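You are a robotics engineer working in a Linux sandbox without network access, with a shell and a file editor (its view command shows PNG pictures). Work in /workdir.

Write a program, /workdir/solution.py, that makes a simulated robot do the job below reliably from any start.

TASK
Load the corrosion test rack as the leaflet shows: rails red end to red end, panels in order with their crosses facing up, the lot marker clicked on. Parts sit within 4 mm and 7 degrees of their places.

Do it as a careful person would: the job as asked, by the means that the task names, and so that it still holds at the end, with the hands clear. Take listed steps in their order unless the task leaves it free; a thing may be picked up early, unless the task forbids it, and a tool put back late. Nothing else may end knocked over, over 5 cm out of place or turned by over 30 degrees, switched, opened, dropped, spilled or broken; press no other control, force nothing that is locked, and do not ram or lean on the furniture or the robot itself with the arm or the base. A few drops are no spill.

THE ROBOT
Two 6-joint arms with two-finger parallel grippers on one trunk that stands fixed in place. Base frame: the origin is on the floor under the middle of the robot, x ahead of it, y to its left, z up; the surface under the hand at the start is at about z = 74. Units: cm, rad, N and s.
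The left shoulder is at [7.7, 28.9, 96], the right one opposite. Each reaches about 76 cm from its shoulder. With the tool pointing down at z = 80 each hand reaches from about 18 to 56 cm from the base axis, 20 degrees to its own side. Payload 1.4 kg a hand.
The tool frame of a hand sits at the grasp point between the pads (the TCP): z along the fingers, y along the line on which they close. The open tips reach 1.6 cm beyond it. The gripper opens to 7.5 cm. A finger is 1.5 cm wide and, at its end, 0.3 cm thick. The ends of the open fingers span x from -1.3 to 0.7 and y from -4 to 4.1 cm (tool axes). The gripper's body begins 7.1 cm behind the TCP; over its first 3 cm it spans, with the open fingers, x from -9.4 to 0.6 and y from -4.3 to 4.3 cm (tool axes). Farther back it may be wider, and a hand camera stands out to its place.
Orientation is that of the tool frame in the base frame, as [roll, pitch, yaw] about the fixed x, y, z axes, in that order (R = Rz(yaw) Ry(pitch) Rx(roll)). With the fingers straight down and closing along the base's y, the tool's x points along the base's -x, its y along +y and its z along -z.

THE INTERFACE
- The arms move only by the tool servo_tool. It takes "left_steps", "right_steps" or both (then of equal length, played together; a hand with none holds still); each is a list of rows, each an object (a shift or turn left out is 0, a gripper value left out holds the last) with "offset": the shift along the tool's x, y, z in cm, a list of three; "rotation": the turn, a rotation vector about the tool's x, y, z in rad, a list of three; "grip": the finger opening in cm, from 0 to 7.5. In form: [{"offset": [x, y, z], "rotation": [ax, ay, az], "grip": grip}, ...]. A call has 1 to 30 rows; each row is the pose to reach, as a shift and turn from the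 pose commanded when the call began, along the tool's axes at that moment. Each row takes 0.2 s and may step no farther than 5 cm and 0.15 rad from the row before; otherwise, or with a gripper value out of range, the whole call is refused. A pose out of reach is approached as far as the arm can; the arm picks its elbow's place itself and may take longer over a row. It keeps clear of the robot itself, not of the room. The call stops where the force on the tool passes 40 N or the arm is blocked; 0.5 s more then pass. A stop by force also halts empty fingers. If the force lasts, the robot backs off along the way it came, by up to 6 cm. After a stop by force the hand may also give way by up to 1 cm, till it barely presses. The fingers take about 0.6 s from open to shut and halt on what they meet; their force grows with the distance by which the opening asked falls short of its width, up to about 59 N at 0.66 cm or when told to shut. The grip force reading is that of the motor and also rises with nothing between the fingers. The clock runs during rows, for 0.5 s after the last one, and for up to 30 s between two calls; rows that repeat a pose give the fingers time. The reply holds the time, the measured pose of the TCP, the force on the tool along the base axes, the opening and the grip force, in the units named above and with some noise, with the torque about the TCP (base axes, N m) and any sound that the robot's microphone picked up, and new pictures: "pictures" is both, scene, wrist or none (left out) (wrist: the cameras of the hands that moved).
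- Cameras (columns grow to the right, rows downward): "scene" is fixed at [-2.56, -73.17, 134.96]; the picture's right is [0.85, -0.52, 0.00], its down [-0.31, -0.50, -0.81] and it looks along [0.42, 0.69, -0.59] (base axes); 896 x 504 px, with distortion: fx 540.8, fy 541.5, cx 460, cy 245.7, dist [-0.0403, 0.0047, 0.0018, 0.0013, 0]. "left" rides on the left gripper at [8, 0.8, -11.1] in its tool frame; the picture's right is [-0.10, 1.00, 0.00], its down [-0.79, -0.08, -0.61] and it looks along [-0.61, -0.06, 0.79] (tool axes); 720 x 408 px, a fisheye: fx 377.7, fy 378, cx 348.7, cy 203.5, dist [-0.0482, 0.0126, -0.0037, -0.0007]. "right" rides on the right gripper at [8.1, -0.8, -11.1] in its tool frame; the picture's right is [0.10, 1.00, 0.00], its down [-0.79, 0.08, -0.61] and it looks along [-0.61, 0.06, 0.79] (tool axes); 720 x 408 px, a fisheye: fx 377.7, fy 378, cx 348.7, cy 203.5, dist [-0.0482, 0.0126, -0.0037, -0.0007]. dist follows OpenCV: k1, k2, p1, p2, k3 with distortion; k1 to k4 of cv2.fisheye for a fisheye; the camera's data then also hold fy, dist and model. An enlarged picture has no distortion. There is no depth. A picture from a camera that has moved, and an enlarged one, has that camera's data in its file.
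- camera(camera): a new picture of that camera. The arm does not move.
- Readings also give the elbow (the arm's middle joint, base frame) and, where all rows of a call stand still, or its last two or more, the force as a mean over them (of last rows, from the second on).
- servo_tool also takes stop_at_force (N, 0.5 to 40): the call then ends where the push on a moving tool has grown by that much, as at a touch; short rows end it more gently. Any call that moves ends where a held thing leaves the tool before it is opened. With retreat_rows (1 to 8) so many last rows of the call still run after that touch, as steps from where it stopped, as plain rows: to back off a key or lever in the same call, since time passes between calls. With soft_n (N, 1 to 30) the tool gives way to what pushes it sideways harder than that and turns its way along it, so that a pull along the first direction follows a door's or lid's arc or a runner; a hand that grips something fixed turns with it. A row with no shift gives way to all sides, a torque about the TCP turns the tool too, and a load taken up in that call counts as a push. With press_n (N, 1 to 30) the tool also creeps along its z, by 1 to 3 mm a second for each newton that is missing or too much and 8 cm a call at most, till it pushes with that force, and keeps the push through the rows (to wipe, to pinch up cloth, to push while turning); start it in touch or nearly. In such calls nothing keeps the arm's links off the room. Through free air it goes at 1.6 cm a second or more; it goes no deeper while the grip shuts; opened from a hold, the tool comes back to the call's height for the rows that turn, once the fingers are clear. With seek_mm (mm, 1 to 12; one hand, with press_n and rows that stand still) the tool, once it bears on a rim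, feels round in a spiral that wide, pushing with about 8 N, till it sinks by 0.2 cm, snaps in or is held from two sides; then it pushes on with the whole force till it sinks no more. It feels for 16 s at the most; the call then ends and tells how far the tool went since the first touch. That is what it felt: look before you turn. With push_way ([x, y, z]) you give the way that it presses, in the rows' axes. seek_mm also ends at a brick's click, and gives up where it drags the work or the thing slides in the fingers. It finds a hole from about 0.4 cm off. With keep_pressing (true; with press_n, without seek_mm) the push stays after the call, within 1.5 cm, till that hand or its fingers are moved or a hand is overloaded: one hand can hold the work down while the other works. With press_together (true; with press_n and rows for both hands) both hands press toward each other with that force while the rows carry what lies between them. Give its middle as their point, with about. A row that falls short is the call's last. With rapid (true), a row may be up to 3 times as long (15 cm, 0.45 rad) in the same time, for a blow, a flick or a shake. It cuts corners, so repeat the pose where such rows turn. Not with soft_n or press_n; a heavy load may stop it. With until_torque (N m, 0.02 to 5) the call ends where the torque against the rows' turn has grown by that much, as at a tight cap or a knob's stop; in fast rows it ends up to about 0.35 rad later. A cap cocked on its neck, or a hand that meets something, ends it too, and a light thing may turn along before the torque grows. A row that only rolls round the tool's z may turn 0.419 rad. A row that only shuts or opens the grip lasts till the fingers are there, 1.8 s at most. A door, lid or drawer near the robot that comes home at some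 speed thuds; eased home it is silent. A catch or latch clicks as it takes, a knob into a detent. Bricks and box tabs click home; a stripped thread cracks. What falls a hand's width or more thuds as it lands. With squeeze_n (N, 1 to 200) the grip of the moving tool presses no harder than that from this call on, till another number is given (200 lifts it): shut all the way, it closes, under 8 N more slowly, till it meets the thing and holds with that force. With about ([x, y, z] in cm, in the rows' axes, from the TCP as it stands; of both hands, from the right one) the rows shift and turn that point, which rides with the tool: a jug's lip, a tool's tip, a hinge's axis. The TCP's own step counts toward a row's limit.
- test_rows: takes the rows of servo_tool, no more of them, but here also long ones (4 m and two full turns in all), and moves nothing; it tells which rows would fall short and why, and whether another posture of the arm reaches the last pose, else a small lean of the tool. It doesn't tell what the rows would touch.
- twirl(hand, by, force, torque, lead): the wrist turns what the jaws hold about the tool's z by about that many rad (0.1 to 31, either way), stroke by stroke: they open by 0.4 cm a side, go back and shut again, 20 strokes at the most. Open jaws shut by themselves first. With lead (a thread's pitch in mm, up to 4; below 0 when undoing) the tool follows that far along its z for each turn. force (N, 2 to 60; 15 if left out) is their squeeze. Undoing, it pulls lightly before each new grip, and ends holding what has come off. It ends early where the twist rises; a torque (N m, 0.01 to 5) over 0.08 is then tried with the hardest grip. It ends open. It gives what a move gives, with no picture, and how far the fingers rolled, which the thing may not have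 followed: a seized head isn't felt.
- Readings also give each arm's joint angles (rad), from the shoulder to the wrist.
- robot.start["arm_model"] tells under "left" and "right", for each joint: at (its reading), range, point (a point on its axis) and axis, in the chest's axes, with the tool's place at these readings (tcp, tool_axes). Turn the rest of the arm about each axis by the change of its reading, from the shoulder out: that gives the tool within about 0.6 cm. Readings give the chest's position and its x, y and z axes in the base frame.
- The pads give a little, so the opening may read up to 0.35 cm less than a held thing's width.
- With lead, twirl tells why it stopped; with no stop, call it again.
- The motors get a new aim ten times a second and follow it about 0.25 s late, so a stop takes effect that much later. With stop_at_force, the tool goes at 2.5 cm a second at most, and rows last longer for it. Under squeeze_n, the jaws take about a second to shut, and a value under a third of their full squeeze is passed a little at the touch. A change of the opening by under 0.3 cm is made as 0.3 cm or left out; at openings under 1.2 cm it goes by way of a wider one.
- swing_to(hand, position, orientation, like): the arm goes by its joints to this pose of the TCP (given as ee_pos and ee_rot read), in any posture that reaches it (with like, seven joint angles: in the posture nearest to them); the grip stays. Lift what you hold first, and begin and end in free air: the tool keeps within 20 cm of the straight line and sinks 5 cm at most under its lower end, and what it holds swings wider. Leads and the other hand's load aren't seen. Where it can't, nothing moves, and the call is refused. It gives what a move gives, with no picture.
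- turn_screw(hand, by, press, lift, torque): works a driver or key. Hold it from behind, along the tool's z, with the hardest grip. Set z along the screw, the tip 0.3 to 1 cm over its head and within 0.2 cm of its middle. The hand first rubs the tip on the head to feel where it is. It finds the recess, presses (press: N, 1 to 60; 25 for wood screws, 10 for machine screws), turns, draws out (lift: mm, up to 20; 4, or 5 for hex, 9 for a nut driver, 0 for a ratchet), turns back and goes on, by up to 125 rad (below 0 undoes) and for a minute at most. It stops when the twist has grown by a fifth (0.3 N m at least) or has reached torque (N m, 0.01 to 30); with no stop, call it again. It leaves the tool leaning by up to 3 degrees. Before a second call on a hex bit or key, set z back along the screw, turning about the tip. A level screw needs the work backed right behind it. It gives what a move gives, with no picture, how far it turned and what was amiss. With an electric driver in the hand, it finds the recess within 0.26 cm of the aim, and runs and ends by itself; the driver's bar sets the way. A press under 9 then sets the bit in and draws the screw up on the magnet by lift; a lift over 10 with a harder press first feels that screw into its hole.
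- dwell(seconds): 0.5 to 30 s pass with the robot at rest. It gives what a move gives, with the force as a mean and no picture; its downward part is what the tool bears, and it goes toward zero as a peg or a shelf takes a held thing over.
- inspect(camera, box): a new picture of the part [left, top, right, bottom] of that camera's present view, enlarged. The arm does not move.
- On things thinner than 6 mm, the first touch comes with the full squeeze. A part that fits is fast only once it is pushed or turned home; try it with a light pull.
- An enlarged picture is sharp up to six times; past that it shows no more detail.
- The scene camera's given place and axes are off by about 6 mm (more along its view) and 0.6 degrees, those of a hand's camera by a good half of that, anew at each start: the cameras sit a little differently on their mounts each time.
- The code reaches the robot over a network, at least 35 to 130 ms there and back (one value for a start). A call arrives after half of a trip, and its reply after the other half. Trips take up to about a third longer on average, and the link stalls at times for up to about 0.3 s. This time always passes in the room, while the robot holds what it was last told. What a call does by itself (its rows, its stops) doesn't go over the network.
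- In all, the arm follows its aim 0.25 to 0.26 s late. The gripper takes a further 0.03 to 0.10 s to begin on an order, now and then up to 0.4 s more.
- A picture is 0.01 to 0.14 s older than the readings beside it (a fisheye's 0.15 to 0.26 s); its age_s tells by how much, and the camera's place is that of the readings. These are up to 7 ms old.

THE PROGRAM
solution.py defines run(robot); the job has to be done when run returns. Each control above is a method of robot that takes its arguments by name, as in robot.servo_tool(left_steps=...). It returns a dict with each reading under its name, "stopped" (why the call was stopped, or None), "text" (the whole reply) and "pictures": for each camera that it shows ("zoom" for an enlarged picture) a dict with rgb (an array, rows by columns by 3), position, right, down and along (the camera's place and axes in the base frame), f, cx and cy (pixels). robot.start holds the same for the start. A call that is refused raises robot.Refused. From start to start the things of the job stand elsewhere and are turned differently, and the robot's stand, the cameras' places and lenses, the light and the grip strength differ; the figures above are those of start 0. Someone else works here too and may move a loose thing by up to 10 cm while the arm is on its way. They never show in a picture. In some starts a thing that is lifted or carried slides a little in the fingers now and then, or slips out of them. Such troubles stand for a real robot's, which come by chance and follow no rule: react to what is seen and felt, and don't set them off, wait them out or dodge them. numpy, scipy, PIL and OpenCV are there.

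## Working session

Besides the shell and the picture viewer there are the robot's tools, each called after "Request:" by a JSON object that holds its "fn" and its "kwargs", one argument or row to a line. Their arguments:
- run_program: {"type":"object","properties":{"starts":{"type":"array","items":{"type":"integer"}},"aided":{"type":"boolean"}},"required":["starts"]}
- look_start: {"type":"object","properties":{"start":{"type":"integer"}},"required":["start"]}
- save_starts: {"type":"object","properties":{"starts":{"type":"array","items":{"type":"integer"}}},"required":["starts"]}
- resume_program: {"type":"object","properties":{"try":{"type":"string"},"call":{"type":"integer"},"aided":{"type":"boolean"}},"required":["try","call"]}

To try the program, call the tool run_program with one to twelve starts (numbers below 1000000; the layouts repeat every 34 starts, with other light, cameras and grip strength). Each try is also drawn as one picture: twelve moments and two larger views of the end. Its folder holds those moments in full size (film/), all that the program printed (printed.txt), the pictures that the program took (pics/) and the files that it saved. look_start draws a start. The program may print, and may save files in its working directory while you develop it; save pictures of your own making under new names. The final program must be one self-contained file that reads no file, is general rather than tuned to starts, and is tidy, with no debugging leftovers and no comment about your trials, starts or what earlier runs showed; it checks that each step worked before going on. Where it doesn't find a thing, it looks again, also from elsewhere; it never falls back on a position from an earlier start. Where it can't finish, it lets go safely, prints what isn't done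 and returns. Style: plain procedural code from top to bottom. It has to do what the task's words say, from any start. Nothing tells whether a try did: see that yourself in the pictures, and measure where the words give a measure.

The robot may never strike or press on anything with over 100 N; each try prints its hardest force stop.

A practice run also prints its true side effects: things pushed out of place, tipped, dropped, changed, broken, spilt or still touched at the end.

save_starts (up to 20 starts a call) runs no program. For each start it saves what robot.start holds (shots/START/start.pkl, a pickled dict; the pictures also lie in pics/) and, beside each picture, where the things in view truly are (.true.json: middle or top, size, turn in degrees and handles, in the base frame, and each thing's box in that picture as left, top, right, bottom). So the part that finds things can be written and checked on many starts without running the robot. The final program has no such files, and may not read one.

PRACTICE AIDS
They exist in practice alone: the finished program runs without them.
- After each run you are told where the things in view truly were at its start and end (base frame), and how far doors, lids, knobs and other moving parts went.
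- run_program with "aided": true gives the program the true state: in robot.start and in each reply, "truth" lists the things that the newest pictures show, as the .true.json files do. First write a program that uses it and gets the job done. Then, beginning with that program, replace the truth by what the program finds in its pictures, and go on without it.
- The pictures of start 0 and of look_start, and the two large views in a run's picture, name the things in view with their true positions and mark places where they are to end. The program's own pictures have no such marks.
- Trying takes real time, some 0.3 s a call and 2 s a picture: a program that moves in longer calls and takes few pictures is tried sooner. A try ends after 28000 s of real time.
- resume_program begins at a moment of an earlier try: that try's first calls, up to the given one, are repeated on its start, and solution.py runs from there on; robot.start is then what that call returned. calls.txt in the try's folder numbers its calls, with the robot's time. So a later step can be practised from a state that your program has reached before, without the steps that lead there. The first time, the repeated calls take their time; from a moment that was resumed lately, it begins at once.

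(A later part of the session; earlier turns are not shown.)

```bash
cd /workdir && cat src/75_look.py dev/dbg.py
```

```text
# ---------------------------------------------------------------- looking

def new_view(camera, picture=None):
    """A view, with the pose that its camera is expected to have."""
    picture = picture or STATE['robot'].camera(camera=camera)['pictures'][camera]
    if camera == 'scene':
        return make_view(camera, picture, STATE['scene']['pose'] if 'scene' in STATE else given_pose(picture))
    return make_view(camera, picture, tool_pose(camera) @ ARMS[camera]['mount'])


def calibrate(hand):
    """Finds how the camera truly sits on a hand, from where it shows the fingers."""
    doubt = doubt_of(0.25, 0.003)
    for opening in (2.5, 7.5):
        set_grip(hand, opening, 3)
        view = new_view(hand)
        fingers = [body for body in view['robot'] if body['name'] == hand + ' fingers']
        motion, found, _, left = fit([view], fingers, view['pose'][:3, 3], doubt)
        if found[0] > 0.4:
            ARMS[hand]['mount'], doubt = inv(motion @ tool_pose(hand)) @ view['pose'], 2 * left
        log('mount', hand, opening, found, ARMS[hand]['mount'][:3, 3])  #DBG
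    ARMS[hand]['order'] = ARMS[hand]['read']
    return dict(view, pose=tool_pose(hand) @ ARMS[hand]['mount'])


def locate(view):
    """Corrects a view by the things that stand still; a hand's view so tells where that hand truly is."""
    camera = view['camera']
    if camera == 'scene':
        doubt, pivot = doubt_of(0.05, 0.001) if STATE['scene']['located'] else doubt_of(0.8, 0.012), None
    else:
        doubt, pivot = reading_doubt(camera), tool_pose(camera)[:3, 3]
    for still, widening in ((None, 1), ([THINGS['board']], 2), (None, 9)):
        trial = dict(view, robot=[dict(body) for body in view['robot']])
        match = align_camera(trial, widening * doubt, pivot, still)
        log(' locate', camera, match, change_of(tool_pose(camera), trial['pose'] @ inv(ARMS[camera]['mount'])) * [1, 1, 1, 57, 57, 57] if camera in ARMS else '')  #DBG
        if match > 0.5:
            view.update(trial, located=True)
            if camera == 'scene':
                STATE['scene'] = view
            else:
                learn_error(camera, view['pose'] @ inv(ARMS[camera]['mount']))
            return True
    return False


def look(camera):
    view = new_view(camera)
    locate(view)
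    snap('look', view)  #DBG
    return view


def close_up(view, point, radius):
    """An enlarged view of a point, from a camera that has not moved since the given view; none if it is out of sight."""
    pixel = project(view, point[None])[0]
    if not inside(view, pixel, 10):
        return []
    half = np.clip(radius * view['focal'][0] / norm(point - view['pose'][:3, 3]), 55, 190)
    pixel = np.clip(pixel, half + 1, view['size'] - half - 1)
    picture = STATE['robot'].inspect(camera=view['camera'], box=[int(v) for v in (*pixel - half, *pixel + half)])['pictures']['zoom']
    zoom = make_view(view['camera'], picture, view['pose'] @ inv(view['given']) @ given_pose(picture))
    trial = dict(zoom, camera=None)
    match = align_camera(trial, doubt_of(0.12, 0.001), point)
    log(' zoom', view['camera'], match, (trial['pose'] @ inv(zoom['pose']) @ frame(point))[:3, 3] - point)  #DBG
    zoom.update(pose=trial['pose'] if match > 0.5 else zoom['pose'], located=match > 0.5 or view['located'])
    snap('zoom', zoom)  #DBG
    return [zoom]


def believe(views, thing, narrow, wide):
    """Takes on the better of two fits, each given as a share of edges, a count of points and a pose.

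    Tells whether the thing is there, or None where the views show too little of it."""
    edges, points, pose = wide if wide[0] > narrow[0] + 0.07 and wide[1] > 40 else narrow
    colours, count = paint_share(views, dict(thing, pose=pose))
    log('  match', thing['name'], 'edges', narrow[0], wide[0], points, 'colours', colours, count, change_of(thing['pose'], pose) * [1, 1, 1, 57, 57, 57])  #DBG
    if edges > 0.6 or (edges > 0.48 and (colours > 0.3 or count < 20)):
        thing['pose'] = pose
        return True
    return False if points > 40 else None


def examine(name, views):
    """Refines the pose of a thing at rest, and tells whether it is still about there."""
    thing, fits = THINGS[name], []
    flat = name == 'base' and base_is_steady()
    for shift, tilt in ((0.12, 0.003), (0.5, 0.003 if flat else 0.03)):
        trial = dict(thing)
        match = adjust(views, trial, shift, shift / {'marker': 1.5, 'panel': 4}.get(thing['kind'], 10), tilt)
        fits.append((*match, level(trial['pose']) if flat else trial['pose']))
    there = believe(views, thing, *fits)
    carry_along()
    return there


def notice_changes(view):
    """Checks that a view does not show bare ground where a loose thing should be."""
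    for name, thing in list(THINGS.items()):
        if view['located'] and name not in ('board', 'leaflet') and not thing['hand'] and not thing['seated']:
            pixels, seen = showing(view, thing, *spots_of(thing)[:2])
            bare = sample(painted(view, 'wood') | painted(view, 'table'), pixels[seen])
            if bare.sum() > max(15, 0.6 * len(bare)) and examine(name, [view]) is False:
                lose(name)


def between_pads(hold, grasp):
    """The nearest hold that the pads allow: a part can only slide and swing between them."""
    slip = hold @ grasp
    return frame(slip[:3, 3] * (1, 0, 1), turn_of(slip) * Y) @ inv(grasp)


def check_hold(name, views):
    """Refines how a part sits in the fingers, and tells whether it is still there."""
    thing, fits = THINGS[name], []
    tool = tool_pose(thing['hand'])
    start = dict(thing, pose=tool @ between_pads(thing['hold'], thing['grasp']))
    for slide, swing in ((0.06, 0.01), (0.5, 0.15)):
        doubt = doubt_of(np.array([slide, 0.03, slide]), np.array([0.005, swing, 0.005]), tool)
        motion, found, counts, _ = fit(views, [start], apply(tool, [(0, 0, 1)])[0], doubt)
        fits.append((found[0] * min(1, counts[0] / 15), counts[0], motion @ start['pose']))
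    there = believe(views, thing, *fits)
    thing['hold'] = inv(tool) @ thing['pose']
    log('  hold', name, change_of(np.eye(4), thing['hold'] @ thing['grasp']) * [1, 1, 1, 57, 57, 57])  #DBG
    return there


def park(hand):
    """Takes an arm out of the way, to its side or behind, whichever hides less from the scene camera."""
    side, eye = SIDE[hand], STATE['scene']['pose'][:3, 3]
    goals = frame([(20, 55 * side, 98), (-7, 53 * side, 99)], np.outer([1.0, 2.1], side * Z)) @ frame(turn=np.pi * Y)
    rays = unit(apply(THINGS['board']['pose'], [(x, y, 3) for x in range(-18, 19, 6) for y in range(-36, 37, 6)]) - eye)
    centres, radii = arm_balls(hand, solve(hand, goals)[0], hand_balls(2))
    hidden = (norm(np.cross(centres[:, :, None] - eye, rays), axis=-1) < radii[:, None] + 3).any(1).mean(1)
    goal = goals[np.argmin(hidden + [0, 0.03])]
    if apart(tool_pose(hand), goal)[0] > 4:
        travel(hand, goal)


def look_at(point, facing=Z):
    """A view of a point from a free hand, if one can get there."""
    for hand in sorted(HANDS, key=lambda hand: norm(arm_axis(hand) - point)):
        goal = None if load_of(hand) else vantage(hand, point, facing)
        if goal is not None:
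            park(OTHER[hand])
            travel(hand, goal)
            return [look(hand)]
    return []


def missing():
    return [name for name in ('base',) + RAILS + ('marker',) + PANELS if name not in THINGS]


def spot_missing(views):
    views = [view for view in views if view['located']]
    lost = STATE.get('lost')
    if views and lost and lost['name'] in missing() and not lost['hand']:
        THINGS[lost['name']] = lost
        if not examine(lost['name'], views):
            del THINGS[lost['name']]
        carry_along()
    if views:
        spot_in_holders(views)
        for name in missing():
            spot(name, views)
        carry_along()


def search(views=()):
    """Looks for the things that are missing, from ever more places."""
    board, views = THINGS['board']['pose'], list(views)
    places = list(apply(board, [(0, -22, 0), (0, 22, 0), (0, 0, 0), (-14, -35, 0), (-14, 35, 0), (14, -25, 0), (14, 25, 0), (-16, 0, 0)]))
    for hand in HANDS:
        park(hand)
    scene = look('scene')
    if 'lost' in STATE:
        near = middle_of(STATE['lost']) * (1, 1, 0) + BOARD_Z * Z
        places = [near] + sorted(places, key=lambda place: norm(place - near))
    else:
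        spot_missing(views + [scene] + [view for place in places[:3] for view in close_up(scene, place, 18)])
    for place in places:
        if missing():
            log('search', missing(), place)  #DBG
            spot_missing(close_up(scene, place, 18) + look_at(place) + [scene])
    STATE['last seen'] = []
    if missing():
        raise Stuck('cannot find: ' + ', '.join(missing()))


def make_sure_of(name):
    """Looks more closely until it is plain which way round a panel or the marker lies."""
    thing = THINGS[name]
    if not thing['sure'] and thing['kind'] in ('panel', 'marker'):
        views = close_up(STATE['scene'], middle_of(thing), 5)
        if views and not thing['hand']:
            examine(name, views)
        read_marks(views, thing)
        for _ in range(3):
            if not thing['sure']:
                views = look_at(middle_of(thing), thing['pose'][:3, 0])
                if views and examine(name, views):
                    read_marks(close_up(views[0], middle_of(thing), 4), thing)


def survey(robot):
    """Gets to know the arms and finds the board, the leaflet and the parts."""
    STATE.update(robot=robot, setbacks=0)
    for hand in HANDS:
        ARMS[hand] = dict(normal=np.eye(22), sum=np.zeros(22), model=np.zeros(22), fix=np.eye(4), rest=np.zeros(6))
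    note(robot.start)
    for hand, arm in ARMS.items():
        arm['mount'] = inv(arm['read']) @ given_pose(robot.start['pictures'][hand])
    views = [new_view('scene', robot.start['pictures']['scene'])] + [calibrate(hand) for hand in HANDS]
    if not spot_board(views):
        raise Stuck('cannot find the board')
    STATE['scene'] = views[0]
    views = [view for view in views if locate(view)]
    spot_leaflet(views)
    search(view for view in views if view['camera'] != 'scene')
    for name in PANELS + ('marker',):
        read_marks(views, THINGS[name])
        make_sure_of(name)
import pickle as _pk, time as _tm
np.set_printoptions(precision=2, suppress=True, linewidth=200)
_LOG = {}
def log(*a, reply=None):
    if 'f' not in _LOG: _LOG['f'] = open('log.txt', 'a'); _LOG['n'] = 0
    if reply is not None:
        _LOG['t'] = reply.get('time', _LOG.get('t', 0))
        extra = [l for l in reply.get('text', '').split('\n') if l.split(':')[0].replace('left_', '').replace('right_', '') not in ('time', 'ee_pos', 'ee_rot', 'wrist_force', 'wrist_torque', 'opening', 'gripper_force', 'joint angles', 'elbow', 'chest position', 'chest axes', 'mean force', '') and 'joints allow' not in l]
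        if extra: a = a + ('TEXT', ' | '.join(extra)[:400])
    print('%6.1f' % _LOG.get('t', 0), *[round(float(x), 2) if isinstance(x, (float, np.floating)) else x for x in a], file=_LOG['f'], flush=True)
def snap(tag, view):
    _LOG['n'] = _LOG.get('n', 0) + 1
    im = view['rgb'][:, :, ::-1].copy()
    st = RANDOM.bit_generator.state
    for movers, col in (([t for t in THINGS.values() if not t['hand']], (0, 255, 0)), ([t for t in THINGS.values() if t['hand']], (255, 0, 255))):
        if movers:
            for u in project(view, visible_edges(view, movers)[0]): cv2.circle(im, (int(u[0] * 16 + .5), int(u[1] * 16 + .5)), 8, col, -1, cv2.LINE_AA, 4)
    cv2.imwrite('s%03d.jpg' % _LOG['n'], im)
    strip = lambda d: {k: v for k, v in d.items() if k not in ('shape', 'smooth', 'maps', 'colours', 'robot', 'rgb')}
    _pk.dump(dict(arms=ARMS, state={k: (strip(v) if k == 'scene' else v) for k, v in STATE.items() if k != 'robot'}, things={n: strip(t) for n, t in THINGS.items()}, view=strip(view), png=cv2.imencode('.png', view['rgb'])[1]), open('s%03d.pkl' % _LOG['n'], 'wb'))
    log(' snap', _LOG['n'], tag, view['camera'], 'cpu', _tm.process_time(), 'wall', _tm.time() - _LOG.setdefault('w', _tm.time()))
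def report():
    for n, t in THINGS.items(): log('THING', n, middle_of(t), turn_of(t['pose']) * 57.3, t['sure'], t['votes'])
```

```bash
cd /workdir && cat src/50_vision.py src/60_find.py
```

```text
# ---------------------------------------------------------------- fitting the model to pictures

def given_pose(picture):
    left, _, right = np.linalg.svd(np.array([picture['right'], picture['down'], picture['along']]).T)
    pose = frame(picture['position'])
    pose[:3, :3] = left @ right
    return pose


def robot_bodies():
    """The robot as it hides things from a camera."""
    bodies = [dict(name='robot', shape=shape('chest'), pose=np.eye(4), camera='')]
    for hand in HANDS:
        tool, opening = tool_pose(hand), ARMS[hand]['opening']
        bodies.append(dict(name=hand + ' fingers', shape=shape('fingers', round(opening, 2)), pose=tool, camera=hand))
        bodies.append(dict(name='robot', shape=shape('palm', round(opening, 1)), pose=tool, camera=hand))
        joints = [arm_axis(hand) - 10 * Z, *forward(hand, solve(hand, tool)[0])[1][:4], apply(tool, [(-TOOL_OFFSET, 0, -12)])[0]]
        for a, b, length, radius in zip(joints, joints[1:], (10, 26, 25, 7, 5), (5, 5, 4.5, 4.5, 3.5)):
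            way = unit(b - a)
            pose = from_axes(unit(np.cross(way, (1, 2, 3))), way, a)
            bodies.append(dict(name='robot', shape=shape('link', length, radius), pose=pose, camera=hand))
    return bodies


def make_view(camera, picture, pose):
    rgb = np.ascontiguousarray(picture['rgb'])
    zoomed = not picture.get('model')
    return dict(camera=camera, rgb=rgb, smooth=cv2.GaussianBlur(rgb.astype(np.float32), (0, 0), 0.7), size=np.array(rgb.shape[1::-1]),
                focal=np.array([picture['f'], picture.get('fy', picture['f'])]),
                centre=np.array([picture['cx'], picture['cy']]) - 0.5 * zoomed,
                dist=np.zeros(5) if zoomed else np.array(picture['dist'], float),
                fisheye=picture.get('model') == 'fisheye', pose=pose, given=given_pose(picture), robot=robot_bodies(), maps={}, located=False)


def project(view, points):
    """The pixels of points; those that the lens cannot show land far outside the picture."""
    x, y, z = np.moveaxis((points - view['pose'][:3, 3]) @ view['pose'][:3, :3], -1, 0)
    k, radius = view['dist'], np.maximum(np.hypot(x, y), 1e-9)
    angle = np.arctan2(radius, z)
    if view['fisheye']:
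        scale = angle * np.polyval([*k[::-1], 1], angle ** 2) / radius
        x, y = x * scale, y * scale
    else:
        x, y = x / np.maximum(z, 1e-3), y / np.maximum(z, 1e-3)
        r2 = x * x + y * y
        scale = np.polyval([k[4], k[1], k[0], 1], r2)
        x, y = x * scale + 2 * k[2] * x * y + k[3] * (r2 + 2 * x * x), y * scale + k[2] * (r2 + 2 * y * y) + 2 * k[3] * x * y
    pixels = np.stack([x, y], -1) * view['focal'] + view['centre']
    pixels[angle > (0.9 if k.any() and not view['fisheye'] else 1.3)] = -1e4
    return pixels


def rays_of(view, pixels):
    flat = (np.asarray(pixels, float) - view['centre']) / view['focal']
    undistort = cv2.fisheye.undistortPoints if view['fisheye'] else cv2.undistortPoints
    flat = undistort(flat.reshape(-1, 1, 2), np.eye(3), view['dist'])[:, 0]
    return unit(np.column_stack([flat, np.ones(len(flat))])) @ view['pose'][:3, :3].T


def inside(view, pixels, rim=3):
    return ((pixels > rim) & (pixels < view['size'] - 1 - rim)).all(-1)


def sample(image, pixels):
    columns = np.clip(np.rint(pixels[..., 0]), 0, image.shape[1] - 1).astype(int)
    return image[np.clip(np.rint(pixels[..., 1]), 0, image.shape[0] - 1).astype(int), columns]


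def cast(origin, rays, bodies):
    """For each ray the first hit: its depth, the normal and paint there, and the number of the body."""
    depth, normal = np.full(len(rays), 1e9), np.zeros((len(rays), 3))
    paint, owner = np.full(len(rays), '', 'U6'), np.full(len(rays), -1)
    for number, body in enumerate(bodies):
        turn = body['pose'][:3, :3]
        start, ways = (origin - body['pose'][:3, 3]) @ turn, rays @ turn
        for solid in body['shape']['solids']:
            middle, planes = solid['middle'] - start, solid['planes']
            along = ways @ middle
            near = np.nonzero((middle @ middle - along * along < solid['radius'] ** 2) & (along > -solid['radius']))[0]
            if len(near):
                slope = ways[near] @ planes[:, :3].T
                cross = -(planes[:, 3] + planes[:, :3] @ start) / np.where(np.abs(slope) < 1e-9, 1e-9, slope)
                entry = np.where(slope <= -1e-9, cross, -1e9)
                face, entry = entry.argmax(1), entry.max(1)
                hit = (entry < np.where(slope > -1e-9, cross, 1e9).min(1)) & (entry > 0) & (entry < depth[near])
                near = near[hit]
                depth[near], normal[near], paint[near], owner[near] = entry[hit], planes[face[hit], :3] @ turn.T, solid['paint'], number
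    return depth, normal, paint, owner


def scene_of(view, movers=()):
    """All bodies in a view, beginning with the movers."""
    names = [body['name'] for body in movers]
    return list(movers) + [body for body in list(THINGS.values()) + view['robot'] if body['name'] not in names]


def visible_edges(view, movers):
    """Points on the movers' edges that show in a view, the edges' normals in the picture, and their owners."""
    origin, bodies, focal = view['pose'][:3, 3], scene_of(view, movers), view['focal'][0]
    points = np.vstack([apply(body['pose'], body['shape']['points']) for body in movers])
    ways = np.vstack([body['shape']['ways'] @ body['pose'][:3, :3].T for body in movers])
    owners = np.concatenate([np.full(len(body['shape']['points']), k) for k, body in enumerate(movers)])
    rays, depth = unit(points - origin), norm(points - origin, axis=1)
    aside = np.cross(rays, ways)
    keep = np.nonzero(inside(view, project(view, points)) & (norm(aside, axis=1) > 0.15))[0]
    if len(keep) > 2500:
        keep = keep[RANDOM.uniform(size=len(keep)) < np.maximum(focal / depth[keep] / 15, 2500 / len(keep))]
    keep = keep[cast(origin, rays[keep], bodies)[0] > depth[keep] - 0.03]
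    a, b = (cast(origin, unit(rays[keep] + s * unit(aside[keep]) / focal), bodies) for s in (1.5, -1.5))
    differs = (a[2] != b[2]) | ((a[1] * b[1]).sum(1) < 0.85) | (np.abs(a[0] - b[0]) > 0.5 + depth[keep] * 15 / focal)
    keep = keep[differs & (np.minimum(a[0], b[0]) > depth[keep] * (1 - 8 / focal) - 0.1)]
    along = unit(project(view, points[keep] + 0.01 * ways[keep]) - project(view, points[keep]))
    return points[keep], along[:, ::-1] * [-1, 1], owners[keep]


def edge_map(view, blur):
    """How near each pixel is to an edge, for twelve directions of the edge's normal."""
    if blur not in view['maps']:
        light = np.log(cv2.GaussianBlur(view['smooth'], (0, 0), max(0.5, blur / 4)) + 40)
        gx, gy = cv2.Sobel(light, cv2.CV_32F, 1, 0) / 8, cv2.Sobel(light, cv2.CV_32F, 0, 1) / 8
        xx, xy, yy = (np.einsum('ijk,ijk->ij', a, b) for a, b in ((gx, gx), (gx, gy), (gy, gy)))
        shrink, layers = max(1, int(blur // 2)), []
        if shrink > 2:
            xx, xy, yy = (cv2.resize(a, None, fx=0.5, fy=0.5, interpolation=cv2.INTER_AREA) for a in (xx, xy, yy))
        for angle in np.arange(12) * np.pi / 12:
            across = (xx + yy) / 2 + (xx - yy) * float(np.cos(2 * angle) / 2) + xy * float(np.sin(2 * angle))
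            edge = np.maximum(np.sqrt(np.abs(across)) - 2.5 * np.sqrt(np.abs(xx + yy - across)), 0) ** 2
            edge = cv2.resize(edge / (edge + 0.0004), (view['size'] // shrink).tolist(), interpolation=cv2.INTER_AREA)
            layers.append(cv2.GaussianBlur(edge, (0, 0), blur / shrink))
        view['maps'][blur] = np.array(layers)
    return view['maps'][blur]


def edge_score(view, blur, pixels, normals):
    layers = edge_map(view, blur)
    limit = np.array(layers.shape[:0:-1])
    cells = np.clip((pixels + 0.5) * (limit / view['size']), 0, limit - 1).astype(int)
    return layers[np.rint(np.arctan2(normals[..., 1], normals[..., 0]) * 12 / np.pi).astype(int) % 12, cells[..., 1], cells[..., 0]]


def edge_peaks(view, pixels, normals, reach):
    """Along each normal: where the picture's edges lie, and how clear they are."""
    steps, profile = np.arange(-reach - 2, reach + 3), 0
    for aside in range(-2, 3):
        spots = ((pixels + aside * normals[:, ::-1] * [-1, 1])[:, None] + steps[:, None] * normals[:, None]).astype(np.float32)
        profile = profile + cv2.remap(view['smooth'], spots, None, cv2.INTER_LINEAR, borderMode=cv2.BORDER_REPLICATE) / 5
    slope = norm(profile[:, 2:] - profile[:, :-2], axis=2)
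    before, here, after = slope[:, :-2], slope[:, 1:-1], slope[:, 2:]
    contrast, peak = (here / (profile[:, 2:-2].mean(2) + 40)) ** 2, (here > before) & (here >= after)
    places = steps[2:-2] + peak * 0.5 * (before - after) / np.minimum(before - 2 * here + after, -1e-6)
    return places, peak * contrast / (contrast + 0.0036)


def pixel_motion(view, points, pivot):
    """The pixels of points, and how they move with a shift and a turn about the pivot."""
    pixels = project(view, points)
    by_shift = np.stack([(project(view, points + 1e-3 * axis) - pixels) / 1e-3 for axis in (X, Y, Z)], -1)
    return pixels, np.concatenate([by_shift, np.cross((points - pivot)[:, None], by_shift)], -1)


def about(pivot, change):
    return moved(frame(pivot), change) @ frame(-pivot)


def coarse_search(view, points, normals, pivot, doubt):
    """The likeliest change within the doubt, from random tries on ever sharper edge maps."""
    some = RANDOM.permutation(len(points))[:400]
    pixels, motion = pixel_motion(view, points[some], pivot)
    across = np.einsum('ni,nij->nj', normals[some], motion)
    spread = np.sqrt(np.einsum('ni,ij,nj->n', across, doubt, across).mean())
    tries = RANDOM.multivariate_normal(np.zeros(6), doubt, int(np.clip(250 * spread, 500, 5000)))
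    tries[0] = 0
    for blur in (12, 8, 5, 3, 2):
        if blur < max(0.8 * spread, 2.5):
            spots = pixels + (tries @ motion.reshape(-1, 6).T).reshape(len(tries), -1, 2)
            cost = np.einsum('ni,ij,nj->n', tries, inv(doubt), tries)
            best = tries[np.argsort(-edge_score(view, blur, spots, normals[some]).mean(1) * (1 - 0.004 * cost))[:40]]
            near = inv(across.T @ across / len(some) / (0.35 * blur) ** 2 + 4 * inv(doubt))
            tries = np.vstack([best, np.repeat(best, 40, 0) + RANDOM.multivariate_normal(np.zeros(6), (near + near.T) / 2, 1600)])
    return tries[0]


def fit(views, movers, pivot, doubt, search=True):
    """The motion that lays the movers' edges on those in the views.

    Also gives, for each mover, the share of its edges that were found and how many points showed,
    and the doubt (a covariance of shift and turn about the pivot) that is left."""
    change, counts, found = np.zeros(6), np.zeros(len(movers)), np.zeros(len(movers))
    seen = [(view, *visible_edges(view, movers)) for view in views]
    seen = [entry for entry in seen if len(entry[1]) > 5]
    if not seen:
        return np.eye(4), found, counts, doubt
    if search:
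        change = coarse_search(*seen[0][:3], pivot, doubt)
    for width in (3, 2, 1.4, 1):
        terms = []
        for view, points, normals, owners in seen:
            pixels, motion = pixel_motion(view, apply(about(pivot, change), points), pivot + change[:3])
            reach = width * (1 if view['dist'].any() else np.sqrt(width))
            terms.append((np.einsum('ni,nij->nj', normals, motion), *edge_peaks(view, pixels, normals, int(3 * reach + 1)), reach, owners))
        step = np.zeros(6)
        for _ in range(4):
            normal, found = 15 * inv(doubt), np.zeros(len(movers))
            pull = -normal @ change
            for across, places, clarity, reach, owners in terms:
                match = clarity * np.exp(-0.5 * ((places - (across @ step)[:, None]) / reach) ** 2)
                total = match.sum(1)
                normal = normal + across.T * (total / (total + 0.2)) @ across
                pull = pull + across.T @ ((match * places).sum(1) / (total + 0.2))
                found += np.bincount(owners, match.max(1), len(movers))
            step = np.linalg.solve(normal, pull)
        change = change + step
    counts = sum(np.bincount(entry[3], minlength=len(movers)) for entry in seen)
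    return about(pivot, change), found / np.maximum(counts, 1), counts, 15 * inv(normal)


def doubt_of(shifts, turns, axes=np.eye(4)):
    """A covariance of shift and turn, from deviations along the axes of a pose."""
    turn = np.kron(np.eye(2), axes[:3, :3])
    return turn @ np.diag(np.concatenate([shifts * np.ones(3), turns * np.ones(3)]) ** 2) @ turn.T


# ---------------------------------------------------------------- finding things

# Colours as the mean and spread of log(R/G), log(B/G) and the log of the brightest channel.
COLOURS = (('wood', 0.12, -0.25, 5.5, 0.04, 0.05, 0.17), ('wood', 0.02, -0.2, 5.58, 0.025, 0.05, 0.02),
           ('pale', 0.06, -0.1, 5.2, 0.045, 0.06, 0.25), ('pale', 0.0, 0.0, 5.3, 0.035, 0.045, 0.3),
           ('dark', 0.04, -0.05, 4.3, 0.06, 0.1, 0.28), ('red', 0.85, -0.02, 5.35, 0.25, 0.1, 0.3),
           ('orange', 0.53, -0.56, 5.3, 0.13, 0.17, 0.25), ('yellow', 0.2, -0.85, 5.3, 0.07, 0.25, 0.2),
           ('green', -0.28, -0.46, 5.0, 0.14, 0.12, 0.3), ('blue', -0.18, 0.36, 5.3, 0.1, 0.14, 0.35))
PAINTS = {'wood': ['wood'], 'white': ['pale'], 'grey': ['pale', 'dark'], 'red': ['red'], 'orange': ['orange'],
          'zinc': ['pale'], 'copper': ['orange'], 'black': ['dark'], 'blue': ['blue'], 'yellow': ['yellow'],
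          'green': ['green'], 'paper': ['pale'], 'table': ['blue']}
# For each kind: the middle of its telling colour, and the ways it can rest (a turn and the height of its origin).
KEY_POINTS = {'base': (-11, 0, 2.9), 'rail': (-8.6, 0, 2.2), 'panel': (0, 0, 3.75), 'marker': (0, 0, 0)}
RESTS = {'base': [(0 * X, 0)],
         'rail': [(0 * X, 0), (np.pi / 2 * X, 0.4), (-np.pi / 2 * X, 0.4)],
         'panel': [(np.pi / 2 * Y, 0.15), (0 * X, 0)],
         'marker': [(np.pi / 2 * Y, 0.9), (0 * X, 1.3)]}


def kind_of(name):
    return 'rail' if name in RAILS else 'panel' if name in PANELS else name


def new_thing(name, pose):
    return dict(name=name, kind=kind_of(name), shape=shape(kind_of(name)), pose=pose, hand=None, seated=False, votes=0.0, sure=False)


def is_seated(name):
    return name in THINGS and THINGS[name]['seated']


def colour_numbers(rgb):
    red, green, blue = np.moveaxis(np.log(rgb.astype(np.float32) + 12), -1, 0)
    values = (red - green, blue - green, np.maximum(np.maximum(red, green), blue))
    costs = [sum(((value - row[1 + k]) / row[4 + k]) ** 2 + 2 * float(np.log(row[4 + k])) for k, value in enumerate(values))
             for row in COLOURS]
    return np.argmin(costs, 0)


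def painted(view, paint):
    """Which pixels have the colour of a paint."""
    if 'colours' not in view:
        view['colours'] = colour_numbers(view['smooth'])
    return np.isin([row[0] for row in COLOURS], PAINTS.get(paint, []))[view['colours']]


def spots_of(thing):
    """Points on a thing's surface, with their normals and paints."""
< truncated lines 273-289 >
... - 0.1)


def paint_share(views, thing):
    """The share of the thing's visible surface that has its colour, and how many points of it show."""
    points, normals, paints = spots_of(thing)
    right = []
    for view in views:
        pixels, seen = showing(view, thing, points, normals)
        right += [sample(painted(view, paint), pixels[seen & (paints == paint)]) for paint in set(paints)]
    right = np.concatenate(right)
    return right.sum() / max(len(right), 1), len(right)


def ground(points):
    """The height of the board or the table under points."""
    local = apply(inv(THINGS['board']['pose']), points)
    return np.where((np.abs(local[..., 0]) < 16) & (np.abs(local[..., 1]) < 35), BOARD_Z, TABLE_Z)


def on_plane(view, pixels, height):
    rays, origin = rays_of(view, pixels), view['pose'][:3, 3]
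    return origin + rays * ((height - origin[2]) / np.minimum(rays[:, 2], -1e-3))[:, None]


def pixel_grid(view, step):
    return np.stack(np.meshgrid(*(np.arange(step // 2, size, step) for size in view['size'])), -1)


def evidence(view, paints):
    """How far off the known things are in each pixel, and for each paint how strongly a pixel speaks for
    a new thing: fully where it has that colour unaccounted for, by half where something known has it too."""
    grid, bodies = pixel_grid(view, 3), scene_of(view)
    depth, _, paint, owner = cast(view['pose'][:3, 3], rays_of(view, grid.reshape(-1, 2)), bodies)
    paint = np.where(paint == 'coat', np.array([body['name'] for body in bodies])[owner], paint)
    local = apply(inv(THINGS['board']['pose']), on_plane(view, grid.reshape(-1, 2), BOARD_Z))
    paint = np.where(owner < 0, np.where((np.abs(local[:, :2]) > (32, 52)).any(1), 'paper', 'table'), paint)

    def enlarged(values):
        return cv2.resize(values.reshape(grid.shape[:2]).astype(np.float32), view['size'].tolist(), interpolation=cv2.INTER_NEAREST)

    maps = {'depth': enlarged(depth)}
    for own in paints:
        alike = [other for other in PAINTS if set(PAINTS[other]) & set(PAINTS[own])] + ['dark', 'paper']
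        maps[own] = painted(view, own) * (1 - 0.5 * cv2.dilate(enlarged(np.isin(paint, alike)), np.ones((3, 3))))
    return maps


def colour_scores(views, evidences, thing, poses):
    """How well each pose of a thing accounts for the colours in the views, for the worst of its paints."""
    points, normals, paints = spots_of(thing)
    places, normals = apply(poses, points), normals @ np.swapaxes(poses[:, :3, :3], 1, 2)
    credit, weight = ({paint: 0 for paint in set(paints)} for _ in range(2))
    for view, maps in zip(views, evidences):
        pixels, rays = project(view, places), places - view['pose'][:3, 3]
        seen = inside(view, pixels) & ((normals * unit(rays)).sum(-1) < -0.1) & (sample(maps['depth'], pixels) > norm(rays, axis=-1) - 1)
        for paint in credit:
            own = paints == paint
            credit[paint] += (seen[:, own] * sample(maps[paint], pixels[:, own])).mean(1)
            weight[paint] += seen[:, own].mean(1)
    return np.prod([(credit[paint] + 0.02) / (weight[paint] + 0.08) for paint in credit], 0) ** (1 / len(credit))


def guesses(views, thing):
    """Resting poses of a thing that would account for colours that nothing else does, the best first."""
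    paints = spots_of(thing)[2]
    key_paint, key = 'red' if 'red' in paints else paints[0], KEY_POINTS[thing['kind']]
    evidences, found = [evidence(view, set(paints)) for view in views], []
    offsets = np.array([(0, 0, 0)] + [(r * np.cos(a), r * np.sin(a), 0) for r in (0.4, 1.0) for a in np.arange(5) * 1.257 + r])
    for view, maps in zip(views, evidences):
        blobs = cv2.morphologyEx((maps[key_paint] > 0.9).astype(np.uint8), cv2.MORPH_OPEN, np.ones((3, 3)))
        _, _, stats, middles = cv2.connectedComponentsWithStats(blobs)
        for blob in np.argsort(-stats[1:, 4])[:5] + 1:
            for turn, height in RESTS[thing['kind']]:
                poses = frame(turn=np.radians(np.arange(0, 360, 3))[:, None] * Z) @ frame(height * Z, turn)
                keys = apply(poses, [key])[:, 0]
                for floor in (BOARD_Z, TABLE_Z):
                    anchor = on_plane(view, middles[[blob]], floor + keys[0, 2])[0]
                    tries = (frame(anchor - keys + offsets[:, None]) @ poses).reshape(-1, 4, 4)
                    tries = tries[ground(apply(tries, [thing['shape']['points'].mean(0)]))[:, 0] == floor]
                    if len(tries):
                        tries = tries[np.argsort(-colour_scores([view], [maps], thing, tries))[:60]]
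                        found.append(tries[colour_scores(views, evidences, thing, tries).argmax()])
    if thing['kind'] == 'rail':
        found += [THINGS['board']['pose'] @ frame(x * X, turn * Z) for x in RAIL_HOLDERS for turn in (np.pi / 2, -np.pi / 2)]
    scores = colour_scores(views, evidences, thing, np.array(found)) if found else []
    return [(scores[k], found[k]) for k in np.argsort(scores)[::-1] if scores[k] > 0.4]


def adjust(views, thing, shift, turn, tilt=0.002):
    """Fits a resting thing to views, within a doubt; returns the share of its edges that were found, and how many points showed."""
    group = [thing] + [dict(part, pose=thing['pose'] @ part['seat']) for part in THINGS.values() if part['seated'] and thing['kind'] == 'base']
    doubt = doubt_of(np.array([shift, shift, max(0.03, 3 * tilt)]), np.array([tilt, tilt, turn]))
    motion, found, counts, _ = fit(views, group, middle_of(thing), doubt)
    thing['pose'] = motion @ thing['pose']
    return found @ counts / max(counts.sum(), 25), counts.sum()


def sharpest_first(views, thing):
    """The views that show a thing, beginning with the one that shows most of it."""
    points, normals, _ = spots_of(thing)
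    worth = [showing(view, thing, points, normals)[1].sum() ** 2 * min(view['focal'][0] / norm((view['pose'] - thing['pose'])[:3, 3]), 25)
             for view in views]
    return [views[k] for k in np.argsort(worth)[::-1] if worth[k] > 0]


def spot(name, views):
    """Searches views for a thing that lies loose, and enters it if it is there."""
    THINGS.pop(name, None)
    tried, best = [], (0, None)
    for _, pose in guesses(views, new_thing(name, None)):
        if len(tried) < (3 if best[1] else 6) and not any(apart(pose, other)[0] < 0.7 and apart(pose, other)[1] < 0.08 for other in tried):
            tried.append(pose)
            thing = new_thing(name, pose)
            useful = sharpest_first(views, thing)[:3]
            turn = {'marker': 0.3, 'panel': 0.12}.get(thing['kind'], 0.04)
            adjust(useful, thing, 0.4, turn)
            edges = adjust(useful, thing, 0.15, turn / 2)[0]
            if 0.25 < edges < 0.58 and not best[1]:
                tilted = dict(thing)
                adjust(useful, tilted, 0.4, turn, 0.15)
                tilted_edges = adjust(useful, tilted, 0.2, turn / 2, 0.06)[0]
                if tilted_edges > edges + 0.12:
                    thing, edges = tilted, tilted_edges
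            colours, count = paint_share(useful, thing) if useful else (0, 0)
            colours *= min(1, count / 40)
            log('   guess', name, _, thing['pose'][:3, 3], thing['pose'][:3, 2], 'edges', edges, 'colours', colours)  #DBG
            if edges > 0.5 and colours > 0.55 and edges + colours / 2 > best[0]:
                best = (edges + colours / 2, thing)
    if best[1]:
        THINGS[name] = best[1]
    return bool(best[1])


def spot_in_holders(views):
    """Enters the panels that stand in the holders of the board or in the slots of the rack."""
    missing = [name for name in PANELS if name not in THINGS]
    poses = [THINGS['board']['pose'] @ frame((x, y, 0)) for x, y in PANEL_HOLDERS]
    if 'base' in THINGS and all(is_seated(name) for name in RAILS):
        poses += [THINGS['base']['pose'] @ seat_pose(name) for name in PANELS]
    poses = [pose for pose in poses if all(apart(pose, thing['pose'])[0] > 2 for thing in THINGS.values())]
    if missing and poses:
        shares = np.array([[paint_share(views, new_thing(name, pose)) for pose in poses] for name in missing])
        shares = shares[..., 0] * np.minimum(shares[..., 1] / 30, 1)
        for row, column in zip(*linear_sum_assignment(-shares)):
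            thing = new_thing(missing[row], poses[column])
            useful = sharpest_first(views, thing)[:3]
            if shares[row, column] > 0.5 and adjust(useful, dict(thing), 0.15, 0.02, 0.02)[0] > 0.45:
                THINGS[missing[row]] = thing
            log('   holder', missing[row], shares[row, column], missing[row] in THINGS)  #DBG


def line_contrast(view, thing, points, across, normals):
    """How clearly a thin line runs through points on a thing; None if the view cannot tell."""
    pixels, seen = showing(view, thing, points, normals)
    sideways = project(view, apply(thing['pose'], points + across)) - pixels
    along = unit(project(view, apply(thing['pose'], points + 0.1 * np.cross(across, normals))) - pixels)
    seen &= np.abs(along[:, 0] * sideways[:, 1] - along[:, 1] * sideways[:, 0]) > 1.8
    if seen.sum() < 6:
        return None
    spots = pixels[seen, None] + np.linspace(-1.6, 1.6, 17)[:, None] * sideways[seen, None]
    light = np.log(cv2.remap(view['smooth'], spots.astype(np.float32), None, cv2.INTER_LINEAR).sum(-1) + 30)
    ridge = np.median(light[:, 5:-5] - (light[:, :-10] + light[:, 10:]) / 2, 0)
    return max(-ridge.min(), ridge.max() if thing['kind'] == 'panel' else 0)


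def read_marks(views, thing):
    """Turns the model of a panel or of the marker round where its cross or groove says so."""
    if thing['kind'] == 'marker':
        normals = in_plane(np.arange(32) * np.pi / 16, np.full(32, np.pi / 2))
        lines, turns = (0.89 * normals - 0.2 * Z, np.tile(0.16 * Z, (32, 1)), normals), [np.eye(4), frame(turn=np.pi * X)]
    elif thing['kind'] == 'panel':
        arms = np.array([(0, y * t, 1.875 * t) for y in (-1.2, 1.2) for t in np.linspace(-0.9, 0.9, 10)])
        lines = (arms + (0.15, 0, 4.78), 0.3 * unit(np.cross(arms, X)), np.tile(X, (20, 1)))
        turns = [np.eye(4), frame(turn=np.pi * Z), frame(7.5 * Z, np.pi * X), frame(7.5 * Z, np.pi * Y)]
    else:
        return
    votes = thing['votes'] + np.zeros(len(turns))
    for view in views:
        contrasts = [line_contrast(view, dict(thing, pose=thing['pose'] @ turn), *lines) for turn in turns]
        log('   marks', thing['name'], [c and round(float(c), 3) for c in contrasts])  #DBG
        votes += [0 if contrast is None else np.clip((contrast - 0.04) / 0.03, -1, 2) for contrast in contrasts]
    upright = [0.5 * (thing['kind'] == 'panel') * (thing['pose'] @ turn)[2, 2] for turn in turns]
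    best = int(np.argmax(votes + upright))
    thing['pose'], thing['votes'] = thing['pose'] @ turns[best], votes[np.arange(len(turns)) ^ best]
    thing['sure'] = -np.diff(np.sort(votes + upright)[::-1])[0] > 0.8
    if thing['hand']:
        thing['hold'], thing['grasp'] = thing['hold'] @ turns[best], inv(turns[best]) @ thing['grasp']


def align_camera(view, doubt, pivot=None, still=None):
    """Corrects a view's pose by the things that stand still; returns how well they match."""
    still = still or [thing for thing in THINGS.values() if not thing['hand'] and thing['kind'] != 'leaflet']
    for shrink in (1, 9):
        motion, found, counts, _ = fit([view], still, view['pose'][:3, 3] if pivot is None else pivot, doubt / shrink)
        for body in [view] + [body for body in view['robot'] if body['camera'] == view['camera']]:
            body['pose'] = inv(motion) @ body['pose']
    return found @ counts / max(counts.sum(), 200)


def spot_board(views):
    """Finds the board by its wood colour, then by its edges and holders."""
    face = np.array([(x, y, 0) for x in np.linspace(-14.5, 14.5, 7) for y in np.linspace(-33.5, 33.5, 13)])
    rim = [(x, y, 0) for x in np.linspace(-17.5, 17.5, 9) for y in (-37, 37)]
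    rim = np.array(rim + [(x, y, 0) for x in (-18, 18) for y in np.linspace(-35, 35, 15)])
    maps = [cv2.GaussianBlur(painted(view, 'wood') - 0.8 * painted(view, 'table'), (0, 0), 3) for view in views]
    tries = RANDOM.uniform((20, -45, -np.pi / 2), (70, 45, np.pi / 2), (6000, 3))
    for noise in (3, 1.5, 0.7, 0.3, 0.15):
        poses, scores = frame(tries * (1, 1, 0) + BOARD_Z * Z, tries * Z), 0
        for view, wood in zip(views, maps):
            for points, sign in ((face, 1), (rim, -1)):
                pixels = project(view, apply(poses, points))
                scores = scores + sign * (sample(wood, pixels) * inside(view, pixels)).sum(1) * (1 if view['fisheye'] else 2)
        best = tries[np.argsort(-scores)[:20]]
        tries = np.repeat(best, 40, 0) + RANDOM.normal(size=(800, 3)) * (noise, noise, noise / 30)
    results = []
    for half_turn in (0, np.pi):
        THINGS['board'] = new_thing('board', frame((*best[0, :2], BOARD_Z), (best[0, 2] + half_turn) * Z))
        adjust(views[:1], THINGS['board'], 1.0, 0.03)
        matches = [align_camera(dict(view, camera=None), doubt_of(0.8, 0.04 if view['fisheye'] else 0.012)) for view in views]
        results.append((np.mean(sorted(matches)[-2:]), THINGS.pop('board')))
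    match, board = max(results, key=lambda result: result[0])
    log('board', [round(float(result[0]), 2) for result in results], board['pose'][:3, 3], turn_of(board['pose']))  #DBG
    if match > 0.5:
        THINGS['board'] = new_thing('board', frame((*board['pose'][:2, 3], BOARD_Z), turn_of(board['pose']) * Z))
    return match > 0.5


def spot_leaflet(views):
    """Finds where the leaflet stands, so that the arms keep clear of it."""
    face = np.array([(0.551 * z, y, z) for z in np.linspace(0.7, 25.8, 8) for y in np.linspace(-20.3, 20.3, 12)])
    rim = np.array([(0.551 * z, y, z) for z in np.linspace(0, 20, 8) for y in (-22, 22)] + [(-1, y, 0) for y in np.linspace(-20, 20, 20)])
    maps = [cv2.GaussianBlur(painted(view, 'paper') - 1.0 * (painted(view, 'table') | painted(view, 'wood')), (0, 0), 2) for view in views]
    tries = RANDOM.uniform((16, -20, -0.35), (32, 20, 0.35), (3000, 3))
    for noise in (1.5, 0.7, 0.3, 0.15):
        poses, scores = THINGS['board']['pose'] @ frame(tries * (1, 1, 0) + (TABLE_Z - BOARD_Z) * Z, tries * Z), 0
        for view, paper in zip(views, maps):
            for points, sign in ((face, 1), (rim, -1)):
                pixels = project(view, apply(poses, points))
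                scores = scores + sign * (sample(paper, pixels) * inside(view, pixels)).sum(1)
        best = np.argsort(-scores)[:20]
        tries = np.repeat(tries[best], 30, 0) + RANDOM.normal(size=(600, 3)) * (noise, noise, noise / 20)
    THINGS['leaflet'] = new_thing('leaflet', poses[best[0]])
    match = [adjust(views, THINGS['leaflet'], shift, shift / 25)[0] for shift in (1.0, 0.4)][-1]
    log('leaflet', match, (inv(THINGS['board']['pose']) @ THINGS['leaflet']['pose'])[:3, 3], turn_of(THINGS['leaflet']['pose']))  #DBG
    return match > 0.45
```

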